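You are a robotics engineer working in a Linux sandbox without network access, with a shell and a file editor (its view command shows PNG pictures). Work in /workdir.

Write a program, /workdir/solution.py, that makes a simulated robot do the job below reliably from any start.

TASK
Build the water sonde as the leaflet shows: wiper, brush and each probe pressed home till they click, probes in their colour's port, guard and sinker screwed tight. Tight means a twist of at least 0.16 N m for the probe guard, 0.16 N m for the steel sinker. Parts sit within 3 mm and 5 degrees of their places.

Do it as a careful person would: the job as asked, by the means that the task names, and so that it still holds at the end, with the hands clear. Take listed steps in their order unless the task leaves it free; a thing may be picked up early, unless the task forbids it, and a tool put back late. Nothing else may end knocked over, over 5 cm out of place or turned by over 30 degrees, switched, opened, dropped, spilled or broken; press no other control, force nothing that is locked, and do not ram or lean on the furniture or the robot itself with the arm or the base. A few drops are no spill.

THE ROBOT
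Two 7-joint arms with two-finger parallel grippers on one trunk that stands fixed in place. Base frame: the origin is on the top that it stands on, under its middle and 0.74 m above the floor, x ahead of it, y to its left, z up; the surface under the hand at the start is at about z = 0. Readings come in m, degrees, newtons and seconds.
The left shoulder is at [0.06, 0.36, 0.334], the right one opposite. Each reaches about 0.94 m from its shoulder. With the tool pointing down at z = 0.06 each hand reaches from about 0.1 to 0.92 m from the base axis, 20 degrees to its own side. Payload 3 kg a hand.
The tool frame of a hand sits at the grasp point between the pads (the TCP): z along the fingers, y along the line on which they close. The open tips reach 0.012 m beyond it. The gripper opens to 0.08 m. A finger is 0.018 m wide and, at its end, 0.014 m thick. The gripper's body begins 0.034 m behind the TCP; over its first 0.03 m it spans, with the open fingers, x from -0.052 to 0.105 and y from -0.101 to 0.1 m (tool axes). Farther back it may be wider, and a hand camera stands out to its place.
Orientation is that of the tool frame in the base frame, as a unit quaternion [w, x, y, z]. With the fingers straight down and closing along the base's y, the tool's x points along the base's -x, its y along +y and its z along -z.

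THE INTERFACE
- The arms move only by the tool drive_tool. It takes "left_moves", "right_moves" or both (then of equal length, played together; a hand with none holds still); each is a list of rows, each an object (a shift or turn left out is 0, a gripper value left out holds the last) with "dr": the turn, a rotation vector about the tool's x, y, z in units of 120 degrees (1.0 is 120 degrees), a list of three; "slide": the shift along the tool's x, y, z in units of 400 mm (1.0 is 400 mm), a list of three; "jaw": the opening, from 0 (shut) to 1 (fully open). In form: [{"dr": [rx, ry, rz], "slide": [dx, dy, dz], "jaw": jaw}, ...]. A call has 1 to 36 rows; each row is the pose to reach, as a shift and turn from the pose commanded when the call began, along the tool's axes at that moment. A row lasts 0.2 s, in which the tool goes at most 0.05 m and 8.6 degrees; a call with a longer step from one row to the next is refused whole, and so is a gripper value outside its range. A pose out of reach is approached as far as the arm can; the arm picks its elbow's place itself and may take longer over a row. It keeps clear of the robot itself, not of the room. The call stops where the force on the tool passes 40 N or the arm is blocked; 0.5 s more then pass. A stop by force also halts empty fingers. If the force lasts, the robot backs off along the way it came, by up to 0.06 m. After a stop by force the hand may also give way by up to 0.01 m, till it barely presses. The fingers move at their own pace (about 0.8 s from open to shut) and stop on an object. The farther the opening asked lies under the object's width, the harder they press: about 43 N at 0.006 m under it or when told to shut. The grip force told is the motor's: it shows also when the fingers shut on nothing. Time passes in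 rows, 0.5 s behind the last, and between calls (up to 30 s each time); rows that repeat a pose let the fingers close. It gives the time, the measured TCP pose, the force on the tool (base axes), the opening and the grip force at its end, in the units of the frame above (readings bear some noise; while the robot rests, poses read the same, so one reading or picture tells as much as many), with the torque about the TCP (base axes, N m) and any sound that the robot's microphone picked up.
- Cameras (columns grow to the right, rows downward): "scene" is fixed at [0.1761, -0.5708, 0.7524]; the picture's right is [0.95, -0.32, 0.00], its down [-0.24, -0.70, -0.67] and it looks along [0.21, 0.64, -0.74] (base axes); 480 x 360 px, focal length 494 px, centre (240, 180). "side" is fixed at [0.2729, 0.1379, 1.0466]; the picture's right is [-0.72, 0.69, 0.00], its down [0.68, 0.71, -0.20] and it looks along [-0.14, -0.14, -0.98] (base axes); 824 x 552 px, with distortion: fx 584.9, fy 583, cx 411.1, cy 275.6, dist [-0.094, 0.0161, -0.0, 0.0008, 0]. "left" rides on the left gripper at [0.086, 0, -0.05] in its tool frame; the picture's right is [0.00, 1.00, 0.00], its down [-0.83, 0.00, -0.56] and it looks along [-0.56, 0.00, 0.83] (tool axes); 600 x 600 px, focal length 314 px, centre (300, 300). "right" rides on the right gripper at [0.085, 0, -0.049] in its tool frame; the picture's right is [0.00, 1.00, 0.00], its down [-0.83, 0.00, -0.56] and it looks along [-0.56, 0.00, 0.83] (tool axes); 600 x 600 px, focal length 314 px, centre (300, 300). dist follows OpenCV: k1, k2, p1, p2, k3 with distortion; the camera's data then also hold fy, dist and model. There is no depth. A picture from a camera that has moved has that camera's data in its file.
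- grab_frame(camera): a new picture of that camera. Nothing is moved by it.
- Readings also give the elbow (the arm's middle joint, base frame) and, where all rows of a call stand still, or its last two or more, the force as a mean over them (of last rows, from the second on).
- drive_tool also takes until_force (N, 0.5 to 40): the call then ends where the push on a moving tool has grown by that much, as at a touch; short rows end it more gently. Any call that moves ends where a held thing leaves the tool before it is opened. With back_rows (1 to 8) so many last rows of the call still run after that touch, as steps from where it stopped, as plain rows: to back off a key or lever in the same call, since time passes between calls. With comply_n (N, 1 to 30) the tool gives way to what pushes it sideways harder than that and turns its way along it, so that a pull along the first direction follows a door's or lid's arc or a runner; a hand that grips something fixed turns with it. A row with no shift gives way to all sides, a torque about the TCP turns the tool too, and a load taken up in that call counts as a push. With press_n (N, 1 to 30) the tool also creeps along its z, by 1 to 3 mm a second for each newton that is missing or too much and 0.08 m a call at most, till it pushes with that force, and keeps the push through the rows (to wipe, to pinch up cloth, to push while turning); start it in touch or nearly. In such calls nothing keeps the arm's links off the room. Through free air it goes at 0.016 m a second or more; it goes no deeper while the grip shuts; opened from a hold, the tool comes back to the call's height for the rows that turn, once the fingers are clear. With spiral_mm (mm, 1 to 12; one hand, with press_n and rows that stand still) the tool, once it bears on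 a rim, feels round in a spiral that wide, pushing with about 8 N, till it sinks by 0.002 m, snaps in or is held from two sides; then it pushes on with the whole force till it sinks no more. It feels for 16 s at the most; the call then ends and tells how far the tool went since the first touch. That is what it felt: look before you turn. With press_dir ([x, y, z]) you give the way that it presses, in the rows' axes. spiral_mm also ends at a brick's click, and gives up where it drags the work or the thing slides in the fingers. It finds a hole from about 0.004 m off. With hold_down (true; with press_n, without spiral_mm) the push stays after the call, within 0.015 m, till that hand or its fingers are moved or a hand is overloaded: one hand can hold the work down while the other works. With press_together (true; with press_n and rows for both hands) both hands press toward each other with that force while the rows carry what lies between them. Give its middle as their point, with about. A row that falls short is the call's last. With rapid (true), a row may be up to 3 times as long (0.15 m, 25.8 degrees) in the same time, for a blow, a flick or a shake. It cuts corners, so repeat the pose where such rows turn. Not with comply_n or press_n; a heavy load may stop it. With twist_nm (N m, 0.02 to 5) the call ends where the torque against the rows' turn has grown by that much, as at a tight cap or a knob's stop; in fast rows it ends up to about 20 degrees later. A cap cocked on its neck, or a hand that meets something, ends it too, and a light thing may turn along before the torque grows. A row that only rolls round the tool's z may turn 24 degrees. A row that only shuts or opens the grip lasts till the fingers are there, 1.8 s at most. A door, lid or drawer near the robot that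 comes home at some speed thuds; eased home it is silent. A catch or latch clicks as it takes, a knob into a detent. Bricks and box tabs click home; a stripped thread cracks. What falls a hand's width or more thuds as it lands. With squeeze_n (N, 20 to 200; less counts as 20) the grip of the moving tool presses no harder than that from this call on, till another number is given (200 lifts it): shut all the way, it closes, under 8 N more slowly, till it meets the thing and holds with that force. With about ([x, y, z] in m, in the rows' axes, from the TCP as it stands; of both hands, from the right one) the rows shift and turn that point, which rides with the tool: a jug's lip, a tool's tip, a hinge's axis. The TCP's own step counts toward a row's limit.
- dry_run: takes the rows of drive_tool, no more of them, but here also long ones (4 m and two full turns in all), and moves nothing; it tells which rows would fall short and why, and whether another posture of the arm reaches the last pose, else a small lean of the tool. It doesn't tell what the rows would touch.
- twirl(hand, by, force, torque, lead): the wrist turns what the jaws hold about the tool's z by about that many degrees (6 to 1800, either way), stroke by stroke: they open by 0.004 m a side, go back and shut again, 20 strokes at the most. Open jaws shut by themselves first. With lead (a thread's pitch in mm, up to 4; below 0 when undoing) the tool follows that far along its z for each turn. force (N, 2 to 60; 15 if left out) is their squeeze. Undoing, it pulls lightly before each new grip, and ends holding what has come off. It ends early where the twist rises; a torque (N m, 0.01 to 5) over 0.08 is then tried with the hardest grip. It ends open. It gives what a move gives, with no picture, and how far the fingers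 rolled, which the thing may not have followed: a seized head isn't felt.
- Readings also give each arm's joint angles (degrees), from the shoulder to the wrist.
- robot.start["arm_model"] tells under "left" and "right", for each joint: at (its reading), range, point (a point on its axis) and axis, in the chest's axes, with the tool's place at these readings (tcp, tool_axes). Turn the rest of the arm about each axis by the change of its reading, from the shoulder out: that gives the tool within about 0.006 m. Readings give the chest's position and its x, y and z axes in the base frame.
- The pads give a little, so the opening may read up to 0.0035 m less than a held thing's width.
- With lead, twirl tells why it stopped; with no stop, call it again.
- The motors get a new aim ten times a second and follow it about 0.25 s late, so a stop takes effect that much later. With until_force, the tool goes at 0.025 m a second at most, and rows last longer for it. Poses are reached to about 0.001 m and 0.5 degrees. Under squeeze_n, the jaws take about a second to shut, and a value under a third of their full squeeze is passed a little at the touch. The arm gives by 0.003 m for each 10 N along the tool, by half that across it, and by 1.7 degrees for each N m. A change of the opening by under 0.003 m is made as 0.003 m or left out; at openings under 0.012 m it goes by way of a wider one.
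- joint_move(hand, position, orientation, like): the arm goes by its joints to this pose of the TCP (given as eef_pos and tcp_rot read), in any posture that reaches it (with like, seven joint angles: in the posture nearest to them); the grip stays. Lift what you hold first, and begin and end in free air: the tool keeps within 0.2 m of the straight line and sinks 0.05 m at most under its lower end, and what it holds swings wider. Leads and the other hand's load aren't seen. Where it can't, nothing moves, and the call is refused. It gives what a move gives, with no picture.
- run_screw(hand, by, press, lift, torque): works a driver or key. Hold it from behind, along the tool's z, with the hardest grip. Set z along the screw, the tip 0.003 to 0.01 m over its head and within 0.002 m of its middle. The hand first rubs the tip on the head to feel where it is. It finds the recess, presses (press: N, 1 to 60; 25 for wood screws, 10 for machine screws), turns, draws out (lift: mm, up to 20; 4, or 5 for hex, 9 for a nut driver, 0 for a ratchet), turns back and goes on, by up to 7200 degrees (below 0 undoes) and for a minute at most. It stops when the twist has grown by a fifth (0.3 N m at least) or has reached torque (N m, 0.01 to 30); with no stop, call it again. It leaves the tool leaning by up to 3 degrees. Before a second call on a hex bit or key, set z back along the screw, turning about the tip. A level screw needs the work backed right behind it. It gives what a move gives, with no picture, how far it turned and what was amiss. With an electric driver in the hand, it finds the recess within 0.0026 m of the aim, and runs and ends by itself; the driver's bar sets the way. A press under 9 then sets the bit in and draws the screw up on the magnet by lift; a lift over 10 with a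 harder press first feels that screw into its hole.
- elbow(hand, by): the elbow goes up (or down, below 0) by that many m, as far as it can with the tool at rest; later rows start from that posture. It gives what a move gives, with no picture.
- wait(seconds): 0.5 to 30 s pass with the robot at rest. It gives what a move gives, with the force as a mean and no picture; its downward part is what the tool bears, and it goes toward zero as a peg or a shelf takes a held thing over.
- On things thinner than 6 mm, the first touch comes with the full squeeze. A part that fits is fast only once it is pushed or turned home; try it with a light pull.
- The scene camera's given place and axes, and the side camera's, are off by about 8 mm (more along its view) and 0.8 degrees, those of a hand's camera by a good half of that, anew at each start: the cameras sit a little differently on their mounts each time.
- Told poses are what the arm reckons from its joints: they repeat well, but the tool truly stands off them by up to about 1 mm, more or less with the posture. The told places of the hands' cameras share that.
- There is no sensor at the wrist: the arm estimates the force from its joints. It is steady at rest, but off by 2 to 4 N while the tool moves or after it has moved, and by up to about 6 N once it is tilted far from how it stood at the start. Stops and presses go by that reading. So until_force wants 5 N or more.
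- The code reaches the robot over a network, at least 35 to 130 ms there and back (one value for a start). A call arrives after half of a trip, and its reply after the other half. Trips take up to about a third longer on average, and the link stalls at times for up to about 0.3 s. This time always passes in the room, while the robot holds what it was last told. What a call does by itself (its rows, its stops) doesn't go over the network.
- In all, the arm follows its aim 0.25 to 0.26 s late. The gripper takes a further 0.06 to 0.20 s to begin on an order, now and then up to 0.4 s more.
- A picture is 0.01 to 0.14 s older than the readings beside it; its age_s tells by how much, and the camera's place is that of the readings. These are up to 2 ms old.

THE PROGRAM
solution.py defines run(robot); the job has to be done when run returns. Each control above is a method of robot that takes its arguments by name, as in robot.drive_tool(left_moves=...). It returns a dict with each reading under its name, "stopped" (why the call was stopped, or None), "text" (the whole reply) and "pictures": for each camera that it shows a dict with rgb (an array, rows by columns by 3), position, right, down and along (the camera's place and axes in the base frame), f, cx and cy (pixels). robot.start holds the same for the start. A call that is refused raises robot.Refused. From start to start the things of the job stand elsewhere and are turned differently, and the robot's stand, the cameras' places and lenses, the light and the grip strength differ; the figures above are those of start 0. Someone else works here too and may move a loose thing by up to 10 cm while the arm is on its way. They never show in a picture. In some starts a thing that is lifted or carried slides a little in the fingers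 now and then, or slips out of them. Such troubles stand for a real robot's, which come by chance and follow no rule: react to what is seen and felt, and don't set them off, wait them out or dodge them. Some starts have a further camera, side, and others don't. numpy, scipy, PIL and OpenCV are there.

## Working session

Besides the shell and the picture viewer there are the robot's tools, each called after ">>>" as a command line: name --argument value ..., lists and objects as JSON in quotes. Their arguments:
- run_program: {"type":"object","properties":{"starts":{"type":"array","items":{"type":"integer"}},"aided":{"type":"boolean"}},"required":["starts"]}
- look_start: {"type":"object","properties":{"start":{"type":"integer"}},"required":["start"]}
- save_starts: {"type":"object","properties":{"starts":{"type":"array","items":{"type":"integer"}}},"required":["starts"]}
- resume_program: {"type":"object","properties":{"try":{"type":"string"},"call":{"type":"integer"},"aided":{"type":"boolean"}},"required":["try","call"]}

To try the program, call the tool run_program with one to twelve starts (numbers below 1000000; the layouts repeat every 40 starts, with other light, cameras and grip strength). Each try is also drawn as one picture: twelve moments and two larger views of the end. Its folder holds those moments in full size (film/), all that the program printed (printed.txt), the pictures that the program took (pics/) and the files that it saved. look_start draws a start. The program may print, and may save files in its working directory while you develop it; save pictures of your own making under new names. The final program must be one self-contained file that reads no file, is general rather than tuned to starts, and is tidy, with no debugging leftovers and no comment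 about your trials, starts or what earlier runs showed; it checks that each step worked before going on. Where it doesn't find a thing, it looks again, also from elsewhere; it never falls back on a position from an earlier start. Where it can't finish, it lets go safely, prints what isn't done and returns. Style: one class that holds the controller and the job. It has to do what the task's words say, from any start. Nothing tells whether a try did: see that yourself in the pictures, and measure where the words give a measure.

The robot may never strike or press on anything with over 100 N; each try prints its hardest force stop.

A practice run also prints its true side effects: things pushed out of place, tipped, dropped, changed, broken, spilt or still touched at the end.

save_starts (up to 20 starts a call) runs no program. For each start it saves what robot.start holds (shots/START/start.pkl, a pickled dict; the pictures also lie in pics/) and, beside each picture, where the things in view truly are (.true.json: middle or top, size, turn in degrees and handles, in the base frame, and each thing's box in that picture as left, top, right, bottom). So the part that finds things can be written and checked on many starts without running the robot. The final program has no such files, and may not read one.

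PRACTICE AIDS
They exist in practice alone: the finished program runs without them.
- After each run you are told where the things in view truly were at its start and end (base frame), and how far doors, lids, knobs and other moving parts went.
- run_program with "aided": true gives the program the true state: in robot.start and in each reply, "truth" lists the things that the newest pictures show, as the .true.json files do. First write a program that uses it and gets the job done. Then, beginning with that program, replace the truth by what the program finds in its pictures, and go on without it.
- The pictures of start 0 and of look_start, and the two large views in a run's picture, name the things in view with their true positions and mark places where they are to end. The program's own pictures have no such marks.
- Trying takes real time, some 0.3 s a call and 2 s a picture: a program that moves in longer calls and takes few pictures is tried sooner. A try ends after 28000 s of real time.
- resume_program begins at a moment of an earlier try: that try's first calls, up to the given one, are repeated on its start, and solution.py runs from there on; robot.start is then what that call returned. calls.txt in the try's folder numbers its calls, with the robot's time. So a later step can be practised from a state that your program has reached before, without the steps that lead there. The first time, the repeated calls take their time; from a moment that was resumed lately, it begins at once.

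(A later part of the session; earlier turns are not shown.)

```bash
cd /workdir; cat src/move.py
```

```text
class SondeBuilder:
    """Drives one arm at a time, with the other one parked, and builds the sonde with it."""

    def __init__(self, robot):
        self.robot, self.reply = robot, robot.start
        self.troubles = (RuntimeError, robot.Refused)
        self.hand = self.held = None
        self.clicked = False
        self.things, self.built, self.lost = {}, [], set()
        self.seats, self.ports, self.casts, self.failures, self.refused = {}, {}, {}, [], []
        self.rests = {name: [model.rests[DELIVERED.get(name, 0)]] for name, model in PARTS.items()}
        self.corrections = {hand: np.eye(4) for hand in SHOULDERS}
        self.mounts = {hand: inv(self.tool(hand)) @ self.told_camera(robot.start["pictures"][hand])
                       for hand in SHOULDERS}

    def read(self, name, hand=None):
        return np.array(self.reply[f"{hand or self.hand}_{name}"])

    def tool(self, hand=None):
        pose = shift(*self.read("eef_pos", hand))
        pose[:3, :3] = Rotation.from_quat(np.roll(self.read("tcp_rot", hand), -1)).as_matrix()
        return pose

    # ---------------------------------------------------------------- the arm and its room

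    @staticmethod
    def links(hand, joints):
        """The poses of the elbow, the wrist and the tool for one set of joint readings or many."""
        q = (joints * MIRROR[hand]).T
        elbow = shift(*SHOULDERS[hand]) @ turn(Z, q[0]) @ turn(Y, q[1]) @ turn(Z, q[2]) @ shift(*UPPER_ARM)
        wrist = elbow @ turn(Y, q[3]) @ shift(*FOREARM)
        return elbow, wrist, wrist @ turn(Z, q[4]) @ turn(Y, q[5]) @ shift(*WRIST) @ turn(Z, q[6])

    @staticmethod
    def postures(hand, tool):
        """The joint readings that put the tool at this pose, for every few degrees of the last joint."""
        q7 = np.arange(*LIMITS[6], 3.0) * MIRROR[hand][6]
        wrist = tool @ turn(Z, -q7) @ shift(*-WRIST)
        reach = np.einsum("nji,nj->in", wrist[:, :3, :3], wrist[:, :3, 3] - SHOULDERS[hand])
        upper, fore, found = norm(UPPER_ARM), norm(FOREARM), []
        with np.errstate(invalid="ignore"):
            bend = np.arccos((norm(reach, axis=0) ** 2 - upper ** 2 - fore ** 2) / (2 * upper * fore))
            q4 = np.degrees(bend) + bearing(UPPER_ARM[[Z, X]]) - bearing(FOREARM[[Z, X]])
            chord = (turn(Y, -q4)[:, :3, :3] @ UPPER_ARM + FOREARM).T
            swing = np.degrees(np.arccos(chord[Z] / np.hypot(reach[X], reach[Z])))
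            for side, lean in itertools.product((1, -1), repeat=2):
                q6 = side * swing - bearing(reach[[Z, X]])
                q5 = bearing(chord) - bearing(np.einsum("nij,jn->in", turn(Y, q6)[:, :3, :3], reach))
                arm = wrist @ turn(Y, -q6) @ turn(Z, -q5) @ turn(Y, -q4)
                q2 = lean * np.degrees(np.arccos(arm[:, Z, Z]))
                q1, q3 = bearing(lean * arm[:, :2, Z].T), bearing((-lean * arm[:, Z, X], lean * arm[:, Z, Y]))
                found.append(np.column_stack([q1, q2, q3, q4, q5, q6, q7]))
            joints = wrap(np.vstack(found) * MIRROR[hand], LIMITS.mean(axis=1))
            return joints[((joints > LIMITS[:, 0] + 3) & (joints < LIMITS[:, 1] - 3)).all(axis=1)]

    def strain(self, hand, joints):
        """How awkward postures are: near limits, twisted, with a low elbow or with links near things."""
        margins = np.minimum(joints - LIMITS[:, 0], LIMITS[:, 1] - joints)
        elbow, wrist, _ = (pose[:, :3, 3] for pose in self.links(hand, joints))
        room = self.distance(np.linspace(elbow, wrist, 5).reshape(-1, 3), fixtures=KEEP_OUT[hand])
        room = np.minimum(room.reshape(5, -1).min(axis=0), wrist[:, Z])
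        return ((np.maximum(20 - margins, 0) ** 2).sum(axis=1) / 100 + (np.maximum(0.09 - room, 0) / 0.015) ** 2
                + (joints[:, 0] / 150) ** 2 + (joints[:, 2] / 70) ** 2 + (joints[:, 4] / 80) ** 4
                + (np.maximum(20 - joints[:, 5], 0) / 10) ** 2 + 3 * (0.66 - elbow[:, Z]))

    def posture(self, hand, tool):
        """The easiest way to hold the tool at this pose, as (strain, joint readings)."""
        joints = self.postures(hand, tool)
        if not len(joints):
            return np.inf, None
        strains = self.strain(hand, joints)
        return strains.min(), joints[strains.argmin()]

    def posture_near(self, tool, joints):
        found = self.postures(self.hand, tool)
        if not len(found):
            raise RuntimeError("a pose is out of reach")
        return found[norm(found - joints, axis=1).argmin()]

    @staticmethod
    def fingers(gap):
        return [(points + [0, gap / 2, 0]) * [1, side, 1] for points in FINGER for side in (1, -1)]

    def body(self, gap):
        """Points on the hand and on what it holds, in the tool's frame."""
        load = [place(inv(self.held.pose), corners_of(PARTS[self.held.name].pieces))] if self.held else []
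        return np.vstack([PALM] + self.fingers(gap) + load)

    @staticmethod
    def distance_to(solids, points):
        """For each point, the distance to the nearest of the (pose, pieces); 0.2 at most."""
        nearest = np.full(len(points), 0.2)
        for pose, pieces in solids:
            local = place(inv(pose), points)
            near = np.abs(local[:, :2]).max(axis=1) < 0.15 + max(p.half.max() for p in pieces)
            x, y, z = local[near].T
            for p in pieces:
                dx, dy = np.abs([x - p.at[X], y - p.at[Y]]) - p.half[:, None] + p.radius
                side = np.hypot(np.maximum(dx, 0), np.maximum(dy, 0)) - p.radius
                end = np.maximum(p.bottom - z, z - p.top)
                nearest[near] = np.minimum(nearest[near], np.hypot(np.maximum(side, 0), np.maximum(end, 0)))
        return nearest

    def distance(self, points, skip=(), fixtures=FIXTURES):
        things = [(pose, MODELS[name].pieces) for name, pose in self.things.items() if name not in skip]
        return self.distance_to(things + list(fixtures), points)

    # ---------------------------------------------------------------- moving

    def moves(self, changes, opening=None):
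        """The working hand's rows for changes that are each a shift and a rotation vector in the tool's axes."""
        rows = [{"slide": [float(v) / 0.4 for v in row[:3]], "dr": [float(v) / 120 for v in row[3:]]}
                for row in changes]
        if opening is not None:
            rows[0]["jaw"] = float(min(opening / FULL_OPENING, 1))
        return {f"{self.hand}_moves": rows}

    def drive(self, changes, opening=None, **options):
        """Plays rows and returns why the robot stopped, if it did."""
        self.reply = self.robot.drive_tool(**self.moves(changes, opening), **options)
        self.clicked |= any(sound in str(self.reply.get("heard")) for sound in ("snap", "click"))
        if self.held and opening is None and not self.holds(self.held.grip):
            raise RuntimeError("it slipped out of the fingers")
        return self.reply["stopped"]

    def holds(self, hold):
        gap = self.read("finger_gap")
        return gap > 0.001 and abs(gap - hold.width) < 0.0045

    def set_jaws(self, opening):
        self.drive(np.zeros((1, 6)), opening)

    def change_to(self, pose):
        change = inv(self.tool()) @ pose
        return np.r_[change[:3, 3], spin_of(change)]

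    def follow(self, *legs, opening=None):
        """Moves through free air along lists of poses, with a short rest at the end of each."""
        path, last = [], self.tool()
        for leg in legs:
            poses = np.array([last, *leg])
            steps = [max(np.divide(apart(a, b), (0.044, 7.5))) + 1e-6 for a, b in zip(poses, poses[1:])]
            marks = np.r_[0, np.cumsum(steps)]
            stops = np.linspace(0, marks[-1], int(marks[-1]) + 2)[1:]
            rows = np.tile(np.eye(4), (len(stops), 1, 1))
            rows[:, :3, :3] = Slerp(marks, Rotation.from_matrix(poses[:, :3, :3]))(stops).as_matrix()
            rows[:, :3, 3] = np.column_stack([np.interp(stops, marks, poses[:, axis, 3]) for axis in range(3)])
            path += [*rows] + [poses[-1]] * int(len(rows) > 1 and leg is not legs[-1])
            last = poses[-1]
        for start in range(0, len(path), 22):
            changes = [self.change_to(pose) for pose in path[start:start + 22]]
            if norm(changes[0][:3]) > 0.0495 or norm(changes[0][3:]) > 8.5:
                return False
            stopped = self.drive(changes, opening)
            if stopped:
                raise RuntimeError(stopped)
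        return max(np.divide(apart(self.tool(), last), (0.004, 2))) < 1

    def rise(self, height):
        if self.tool()[Z, 3] < height - 0.005:
            self.follow([shift(z=height - self.tool()[Z, 3]) @ self.tool()])

    def perch(self, tool):
        """The pose nearest to this one that is high above everything and well clear of the robot."""
        shoulder, wrist = SHOULDERS[self.hand][:2], place(tool, (0, 0, -0.15))[:2]
        span = norm(wrist - shoulder)
        x, y = shoulder + (wrist - shoulder) * np.clip(span, 0.36, 0.48) / span
        return shift(max(x, 0.25) - wrist[X], y - wrist[Y], HIGH - tool[Z, 3]) @ tool

    def swing(self, joints):
        """Moves by the joints, high above everything."""
        self.follow([shift(z=max(HIGH - 0.08 - self.tool()[Z, 3], 0)) @ self.tool(), self.perch(self.tool())])
        tool = self.links(self.hand, joints)[2]
        rotation = np.roll(Rotation.from_matrix(tool[:3, :3]).as_quat(), 1)
        self.reply = self.robot.joint_move(hand=self.hand, position=tool[:3, 3].tolist(),
                                           orientation=rotation.tolist(), like=np.float64(joints).tolist())

    def relax(self):
        """Brings the elbow back up when it has drifted into an awkward posture."""
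        now = self.read("joint angles")
        strain, joints = self.posture(self.hand, self.tool())
        if self.strain(self.hand, now[None])[0] > strain + 0.8:
            rise = np.diff(self.links(self.hand, np.array([now, joints]))[0][:, Z, 3])[0]
            if rise > 0.005:
                self.reply = self.robot.elbow(hand=self.hand, by=float(rise))

    def use(self, hand):
        """Makes this the working hand and parks the other one."""
        if hand != self.hand:
            self.hand = next(other for other in SHOULDERS if other != hand)
            self.swing(PARKED)
            self.hand = hand

    def route(self, target, joints):
        """Up, across as the joints would go but high enough to clear everything, and down."""
        across = self.links(self.hand, np.linspace(self.read("joint angles"), joints, 24))[2]
        across[0], across[-1] = self.tool(), target
        body = self.body(max(self.read("finger_gap"), 0.03))
        for height in np.arange(across[:, Z, 3].min(), 0.7, 0.02):
            across[:, Z, 3] = np.maximum(across[:, Z, 3], height)
            points = np.vstack([place(pose, body) for pose in across])
            if min(points[:, Z].min() - 0.02, self.distance(points, fixtures=()).min()) > 0.016:
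                break
        return across[:1], across[1:], [target]

    def can_follow(self, poses):
        changes = np.array([self.change_to(pose) for pose in poses])
        for last, spin in zip(changes[:, 3:], changes[1:, 3:]):
            if norm(spin - last) > 180:
                spin -= 360 * spin / norm(spin)
        return "fall short" not in self.robot.dry_run(**self.moves(changes))["text"]

    def travel(self, target, opening=None, depth=0.0):
        """Goes over everything to the target, in a posture from which the tool can sink by depth."""
        lowest = shift(z=-depth) @ target
        joints = self.posture(self.hand, lowest)[1]
        if joints is not None:
            self.relax()
            twisted = np.abs(joints - self.read("joint angles"))[[2, 4]].max() > 50
            for by_joints in (twisted, not twisted):
                with suppress(self.robot.Refused):
                    if by_joints:
                        self.swing(self.posture_near(self.perch(target), joints))
                    legs = self.route(target, self.posture_near(target, joints))
                    if self.can_follow([*np.vstack(legs), lowest]) and self.follow(*legs, opening=opening):
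                        return
        self.failures.append((self.hand, lowest))
        raise RuntimeError("a pose is out of reach")

    def reach(self, target, force=7):
        """Moves slowly straight to the target or until something is touched, and tells whether it was."""
        change = self.change_to(target)
        count = min(int(max(norm(change[:3]) / 0.004, norm(change[3:]) / 4)) + 1, 36)
        return bool(self.drive(np.linspace(0, change, count + 1)[1:], until_force=force))

    def lower(self, depth, force=7):
        return self.reach(shift(z=-depth) @ self.tool(), force)

    def press(self, force, rows, **options):
        """Pushes straight down with this force."""
        down = -self.tool()[Z, :3]
        self.drive(np.zeros((rows, 6)), press_n=force, press_dir=down.tolist(), **options)

    def roll(self, degrees, step=23.0, lead=0.0, **options):
        """Turns the tool about its z, following a thread's lead, and returns how far it went."""
        count = min(int(abs(degrees) / step) + 1, 36)
        degrees = np.clip(degrees, -step * count, step * count)
        before = self.tool()
        stopped = self.drive(np.linspace(0, [0, 0, lead * degrees / 360, 0, 0, degrees], count + 1)[1:], **options)
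        return wrap(bearing((inv(before) @ self.tool())[:2, X]), degrees / 2), stopped
```

```bash
cd /workdir; cat src/see.py
```

```text
    # ---------------------------------------------------------------- seeing

    def look(self):
        """Takes a picture with the working hand's camera."""
        picture = self.robot.grab_frame(camera=self.hand)["pictures"][self.hand]
        return self.make_view(picture, self.hand, self.read("finger_gap"))

    @staticmethod
    def told_camera(picture):
        pose = shift(*picture["position"])
        axes = np.column_stack([picture["right"], picture["down"], picture["along"]])
        pose[:3, :3] = Rotation.from_matrix(axes).as_matrix()
        return pose

    def make_view(self, picture, hand, gap):
        """A picture without colour cast, with the fingers masked and the table's brightness mapped."""
        told = self.told_camera(picture)
        view = Record(hand=hand, told=told, tool=told @ inv(self.mounts[hand]), f=picture["f"],
                      centre=np.array([picture["cx"], picture["cy"]]) - 0.5, cues={})
        rgb = cv2.GaussianBlur(picture["rgb"].astype(np.float32), (0, 0), 0.7) + 2
        hidden = np.zeros(rgb.shape[:2], np.uint8)
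        palm = np.array([(x, y, -0.0325) for x in (-0.032, 0.032) for y in (-0.101, 0.101)])
        for points in self.fingers(gap) + [palm]:
            outline = self.project(view, place(view.tool, points))
            cv2.fillConvexPoly(hidden, cv2.convexHull(outline.round().astype(np.int32)), 1)
        margin = 5 if hand in self.seats else 25
        view.clear = cv2.dilate(hidden, np.ones((margin, margin), np.uint8)) == 0

        grey = rgb.mean(axis=2)
        plain = view.clear & (np.abs(grey - cv2.blur(grey, (9, 9))) < 0.04 * grey)
        plain &= (grey > 0.6 * np.median(grey[plain])) & (rgb.max(axis=2) < 250)
        cast = self.casts.setdefault(hand, np.median(rgb[plain] / grey[plain, None], axis=0))
        view.rgb = rgb / cast
        view.grey = view.rgb.mean(axis=2)
        share = plain.astype(np.float32)
        view.light = ((cv2.blur(share * view.grey, (151, 151)) + 0.02 * np.median(view.grey[plain]))
                      / (cv2.blur(share, (151, 151)) + 0.02))
        return view

    def camera(self, view):
        return view.told @ self.corrections[view.hand]

    def project(self, view, points):
        local = place(inv(self.camera(view)), points)
        return local[..., :2] / np.maximum(local[..., 2:], 0.005) * view.f + view.centre

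    @staticmethod
    def sample(image, pixels):
        return cv2.remap(image, pixels.astype(np.float32), None, cv2.INTER_LINEAR)

    @staticmethod
    def cue(view, name):
        """Where the view shows a colour: 1 for yes, -1 for no and 0 behind the fingers.
        The cue 'edges' is the gradient of the log brightness instead."""
        if name not in view.cues:
            red, green, blue = cv2.split(view.rgb)
            if name == "edges":
                level = cv2.GaussianBlur(np.log(view.grey + 0.1 * view.light), (0, 0), 0.8)
                view.cues[name] = np.dstack(np.gradient(level)[::-1]) * view.clear[..., None]
                return view.cues[name]
            if name == "dark":
                value = (0.45 - view.grey / view.light) / 0.12
            elif name == "cream":
                warmth = cv2.blur((red - blue) / (red + blue), (3, 3))
                value = np.minimum((warmth - 0.022) / 0.012, (view.grey / view.light - 0.6) / 0.1)
                value = cv2.morphologyEx(value, cv2.MORPH_CLOSE, np.ones((5, 5), np.uint8))
            else:
                hue, saturation = HUES[name]
                chroma = (red - (green + blue) / 2 + 0.866j * (green - blue)) * np.exp(-1j * np.radians(hue))
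                strength = (chroma.real - 2 * np.abs(chroma.imag)).astype(np.float32)
                peak = cv2.dilate(strength, np.ones((5, 5), np.uint8))
                value = 4 * strength / np.maximum(peak, saturation * view.grey + 0.06 * view.light) - 2
            view.cues[name] = (np.clip(value, -1, 1) * view.clear).astype(np.float32)
        return view.cues[name]

    def outlines(self, view, model, pose, above=-1.0):
        """The pieces of a model that reach above a height, as (weight, polygon in the picture), from far to near.
        A flat piece is a face, which shows from its own end only."""
        height = place(inv(pose), self.camera(view)[:3, 3])[Z]
        drawn = [p for p in model.pieces if p.weight is not None and (p.top > p.bottom or (height > p.top) == (p.top > 0))]
        drawn.sort(key=lambda p: -abs(height - (p.bottom + p.top) / 2))
        corners = place(pose, np.reshape([p.corners for p in drawn], (len(drawn), 48, 3)))
        return [(p.weight, cv2.convexHull(pixels)[:, 0]) for p, pixels, top in
                zip(drawn, self.project(view, corners).astype(np.float32), corners[..., Z].max(axis=1)) if top > above]

    def edge_fit(self, view, outline):
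        """How well the view's edges run along an outline, from -1 to 1."""
        loop = np.vstack([outline, outline[:1]])
        along = np.r_[0, np.cumsum(norm(np.diff(loop, axis=0), axis=1))]
        stops = np.linspace(0, along[-1], 48, endpoint=False)
        points = np.column_stack([np.interp(stops, along, side) for side in loop.T])
        tangent = np.roll(points, -1, axis=0) - np.roll(points, 1, axis=0)
        tangent /= norm(tangent, axis=1, keepdims=True) + 1e-9
        slope = self.sample(self.cue(view, "edges"), points[None])[0]
        across = np.abs(slope[:, 0] * tangent[:, 1] - slope[:, 1] * tangent[:, 0])
        lengthwise = np.abs((slope * tangent).sum(axis=1))
        return np.mean((across - lengthwise) / (across + lengthwise + 0.03))

    def edge_matcher(self, view, model):
        """A function that rates how well the view's edges run along the model's outline at a pose."""
        return lambda pose: np.mean([self.edge_fit(view, outline)
                                     for weight, outline in self.outlines(view, model, pose) if weight > 0])

    @staticmethod
    def cue_of(name, pose):
        """What a thing is known by. The wiper stands in the dark rack, but may lie on the light top."""
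        return "dark" if name == "wiper" and pose[Z, Z] < 0.9 else MODELS[name].cue

    def area_matcher(self, view, name, pose, reach):
        """A function that rates how well the model covers its colour at poses within reach of this one.
        A dark thing is also rated by the sharpness of its silhouette, which its shadow lacks."""
        model, eye, middle = MODELS[name], self.camera(view)[:3, 3], self.middle(name, pose)
        pixels = np.vstack([outline for _, outline in self.outlines(view, model, pose)]).clip(-100, 700)
        band = 2 + 0.08 * np.ptp(pixels, axis=0).min()
        border = band + reach * view.f / norm(middle - eye)
        corner = pixels.min(axis=0) - border
        extent = pixels.max(axis=0) + border - corner
        scale = min(4, 220 / extent.max())
        size = tuple(int(side) + 1 for side in extent * scale)

        def polygon(outline):
            return np.round((outline - corner) * scale * 16).astype(np.int32)

        def cut_out(cue):
            window = cv2.warpAffine(self.cue(view, cue), np.c_[scale * np.eye(2), -scale * corner], size)
            for other, where in self.things.items():
                if other != name and norm((self.middle(other) - eye)[:2]) < norm((middle - eye)[:2]):
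                    for _, outline in self.outlines(view, MODELS[other], where, middle[Z] + 0.002):
                        cv2.fillConvexPoly(window, polygon(outline), 0, shift=4)
            return window

        colour, outflow = cut_out(self.cue_of(name, pose)), None
        if self.cue_of(name, pose) == "dark":
            slopes = cut_out("edges")
            slopes /= norm(slopes, axis=2, keepdims=True) + 0.06
            outflow = np.gradient(slopes[..., 0], axis=1) + np.gradient(slopes[..., 1], axis=0)

        def match(trial):
            canvas = np.zeros(colour.shape, np.float32)
            polygons = [(weight, polygon(outline)) for weight, outline in self.outlines(view, model, trial)]
            cv2.polylines(canvas, [points for _, points in polygons], True, -1, int(2 * band * scale) + 1, shift=4)
            for weight, points in polygons:
                cv2.fillConvexPoly(canvas, points, weight, shift=4)
            inside, outside = np.maximum(canvas, 0), np.maximum(-canvas, 0)
            area = (np.vdot(inside, colour) / (inside.sum() + 1) - np.vdot(outside, colour) / (outside.sum() + 1)) / 2
            if outflow is None:
                return area
            girth = cv2.arcLength(cv2.convexHull(np.vstack([points for _, points in polygons])), True) / 16
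            return 0.3 * area + 0.7 * outflow[canvas >= 0.1].sum() / girth

        return match

    def rater(self, name, pose, views, reach):
        """A function that rates from 0 to 1 how well poses near this one fit the views that show it."""
        model, matchers, shown = MODELS[name], [], 0
        corners = place(pose, [p.corners for p in model.pieces if p.weight and p.weight > 0])
        for view in views:
            share = self.sample(view.clear.astype(np.float32), self.project(view, corners)).mean()
            if share > 0.1:
                shown += share
                matchers.append(self.edge_matcher(view, model) if self.cue_of(name, pose) == "edges"
                                else self.area_matcher(view, name, pose, reach))
        return lambda trial: sum(match(trial) for match in matchers) / max(shown, min(len(views), 1.5))

    def middle(self, name, pose=None):
        return place(self.things[name] if pose is None else pose, (0, 0, MODELS[name].pieces[-1].top / 2))

    def rate(self, name, pose, views):
        return self.rater(name, pose, views, 0)(pose)

    def fit(self, name, pose, views, reach, pivot=None, freedoms=None, stiffness=0.0):
        """Refines a pose against the views and returns (rating, pose). The pose moves by the listed
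        freedoms (three shifts, three turns) of the pivot frame; by default it slides on the table."""
        model = MODELS[name]
        corners = corners_of(model.pieces)
        if pivot is None:
            pivot = shift(*place(pose, corners).mean(axis=0))
            freedoms = [0, 1] if abs(pose[Z, Z]) > 0.99 and not model.symmetry else [0, 1, 5]
        units = np.where(np.array(freedoms) < 3, 1, 2 / np.ptp(corners, axis=0).max())
        rate, local = self.rater(name, pose, views, 2 * reach), inv(pivot) @ pose

        def moved(values):
            vector = np.zeros(6)
            vector[freedoms] = values * units
            return pivot @ motion(vector) @ local

        def loss(values):
            return stiffness * (values @ values) - rate(moved(values))

        count = len(freedoms)
        steps = np.linspace(-reach, reach, 9 if model.cue == "edges" else 3)
        values = min((np.r_[a, b, np.zeros(count - 2)] for a in steps for b in steps), key=loss)
        for size in (steps[1] - steps[0]) * np.array([0.5, 0.15]):
            simplex = values + np.vstack([np.zeros(count), size * np.eye(count)])
            result = minimize(loss, values, method="Nelder-Mead", options=dict(
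                initial_simplex=simplex, xatol=size / 20, fatol=1, maxfev=50 * count))
            values = result.x
        return -result.fun, moved(values)

    @staticmethod
    def grid(centre, radius, step, height):
        offsets = np.arange(-radius, radius + step / 2, step)
        x, y = np.meshgrid(centre[X] + offsets, centre[Y] + offsets)
        return np.dstack([x, y, np.full_like(x, height)])

    @staticmethod
    def peaks(evidence, points, spacing, count):
        """The grid points of the highest local maxima."""
        kernel = np.ones((2 * int(spacing) + 3,) * 2, np.uint8)
        tops = (evidence >= cv2.dilate(evidence, kernel)) & (evidence > np.median(evidence) + 1e-3)
        return points[tops][np.argsort(-evidence[tops])[:count]]

    def roundness(self, view, points, radius):
        """How well the view shows a circle round each point of a level grid; the radius is in grid steps."""
        level = self.sample(np.log(view.grey + 0.1 * view.light), self.project(view, points))
        slope, total = np.nan_to_num(np.dstack(np.gradient(level)[::-1])), 0
        for angle in np.radians(np.arange(0, 360, 20)):
            ray = np.array([np.cos(angle), np.sin(angle)], np.float32)
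            across, lengthwise = np.abs(slope @ ray), np.abs(slope @ (ray[::-1] * np.float32([-1, 1])))
            total += cv2.warpAffine((across - lengthwise) / (across + lengthwise + 0.03),
                                    np.c_[np.eye(2), -ray * radius], level.shape)
        return total

    def seeds(self, name, rest, views, centre, radius):
        """Places near the centre where the views agree that such a thing might lie."""
        cue, pieces = self.cue_of(name, rest), [p for p in MODELS[name].pieces if p.weight and p.weight > 0]
        corners = place(rest, corners_of(pieces))
        size, circular = np.sort(np.ptp(corners, axis=0))[1], cue == "edges" and abs(rest[Z, Z]) > 0.9
        step, height = (0.0015, corners[:, Z].max()) if circular else (max(0.002, size / 20), corners[:, Z].mean())
        points = self.grid(centre, radius, step, height)
        if corners[:, Z].max() < 0.02:
            points[..., Z] += self.ground(points.reshape(-1, 3)).reshape(points.shape[:2])
        if circular:
            evidence = sum(self.roundness(view, points, pieces[-1 if rest[Z, Z] > 0 else 0].radius / step) for view in views)
        else:
            maps = [np.tanh(20 * norm(self.cue(view, cue), axis=2)) if cue == "edges" else self.cue(view, cue) for view in views]
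            evidence = np.mean([np.maximum(self.sample(image, self.project(view, points)), 0)
                                for view, image in zip(views, maps)], axis=0) ** 2
        evidence[norm(points[..., :2] - centre[:2], axis=2) > radius] = 0
        evidence[evidence > 0] *= self.is_free(name, points[evidence > 0])
        if not circular:
            evidence = cv2.GaussianBlur(evidence, (0, 0), size / step / 3)
        return [shift(*seed - (0, 0, height)) for seed in self.peaks(evidence, points, size / step / 2, 6)]

    def ground(self, points):
        """The height of the top, the rack or the sonde under each point."""
        return np.max([level * (self.distance(points * (1, 1, 0) + (0, 0, level - 0.001), PARTS, ()) <= 0)
                       for level in (0.022, 0.035, HEAD)], axis=0)

    def is_free(self, name, points):
        """Which points are where a thing of this name can be: not inside another, nor behind the robot."""
        return (self.distance(points, (name, "rack")) > 0) & (points[:, X] > 0.03) | name.endswith("ring")

    def plausible(self, name, pose):
        """From 1 for a pose in the open down to 0 for one that is sunk into the top or other things."""
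        corners = place(pose, corners_of(MODELS[name].pieces))
        core = 0.8 * corners + 0.2 * corners.mean(axis=0)
        return np.mean(self.is_free(name, core) & (core[:, Z] > -0.001)) ** 4

    def ends(self, name, pose, views):
        """For a lying thing, the best place along its axis as it is, and the best one end for end."""
        length = MODELS[name].pieces[-1].top
        rate = self.rater(name, pose, views, length / 2)
        return [max((pose @ shift(z=along) @ way for along in np.linspace(-0.35, 0.35, 29) * length), key=rate)
                for way in (UPRIGHT, shift(z=length) @ turn(X, 180))]

    def find(self, name, views, centre, radius, rests=None):
        """The best (rating, pose) for a thing that rests within radius of the centre."""
        model, found = MODELS[name], [(0.0, None)]
        size = np.sort(np.ptp(corners_of(model.pieces), axis=0))
        reach = min(size[1] / 3, 0.012)
        for rest in rests or model.rests:
            yaws = range(0, model.symmetry if abs(rest[Z, Z]) > 0.99 else 360, 20) or [0]
            count = 3 if size[1] > 0.05 else 7 if self.cue_of(name, rest) == "edges" and len(yaws) > 1 else 1
            steps = (np.arange(count) - count // 2) * size[1] / (2 * count - 1)
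            guesses = []
            for seed in self.seeds(name, rest, views, np.asarray(centre), radius):
                rate = self.rater(name, seed @ rest, views, size[2] / 2)
                for yaw in yaws:
                    poses = [shift(x, y) @ seed @ turn(Z, yaw) @ rest for x in steps for y in steps]
                    guesses.append(max(((rate(pose), pose) for pose in poses), key=first))
            fits = [self.fit(name, guess, views, reach) for _, guess in sorted(guesses, key=first)[-5:]]
            if fits and abs(rest[Z, Z]) < 0.9:
                fits += [self.fit(name, guess, views, reach / 3) for guess in self.ends(name, max(fits, key=first)[1], views)]
            found += [(rating * self.plausible(name, pose), pose) for rating, pose in fits]
        return max(found, key=first)

    def marks(self, name, pose, views):
        """How well the views show what tells one end of a part from the other: its small pieces, or the sinker's hole."""
        if name == "sinker":
            hole = place(pose, self.grid((0, 0), 0.004, 0.002, 0))
            return 0.3 * sum(self.sample(self.cue(view, "dark"), self.project(view, hole)).max() for view in views
                             if place(inv(pose), self.camera(view)[:3, 3])[Z] < -0.05) / len(views)
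        return np.mean([self.edge_fit(view, outline) for view in views
                        for weight, outline in self.outlines(view, PARTS[name], pose) if weight < 0.1])

    def find_fallen(self, name, views, centre):
        """The best (rating, pose) for a part near the centre that may lie or lean in any way.
        An end that its seat has refused before is less likely to be its foot."""
        model = PARTS[name]
        half = shift(z=model.pieces[-1].top / 2)

        def refit(pose, reach):
            rating, pose = self.fit(name, pose, views, reach, pose @ half, list(range(6 if model.symmetry else 5)))
            return rating * self.plausible(name, pose), pose

        rested = [self.find(name, views, centre, 0.04, [rest]) for rest in model.rests if views]
        rested = [fit for fit in rested if fit[0] > 0]
        if not rested:
            return 0.0, None
        best = max((refit(pose, 0.01) for _, pose in rested), key=first)[1]
        leaning = [refit(pose, 0.003) for pose in self.ends(name, best, views)]
        fits = [(rating + 0.04, pose) for rating, pose in rested] + leaning
        scores = [rating + self.marks(name, pose, views) - 0.12 * sum(axis @ pose[:3, Z] > 0.7 for axis in self.refused)
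                  for rating, pose in fits]
        if DEBUG: print('   ', [f"{r:.2f}/{s:.2f}/{p[Z,Z]:.1f}" for (r,p),s in zip(fits,scores)])
        return fits[np.argmax(scores)]
```

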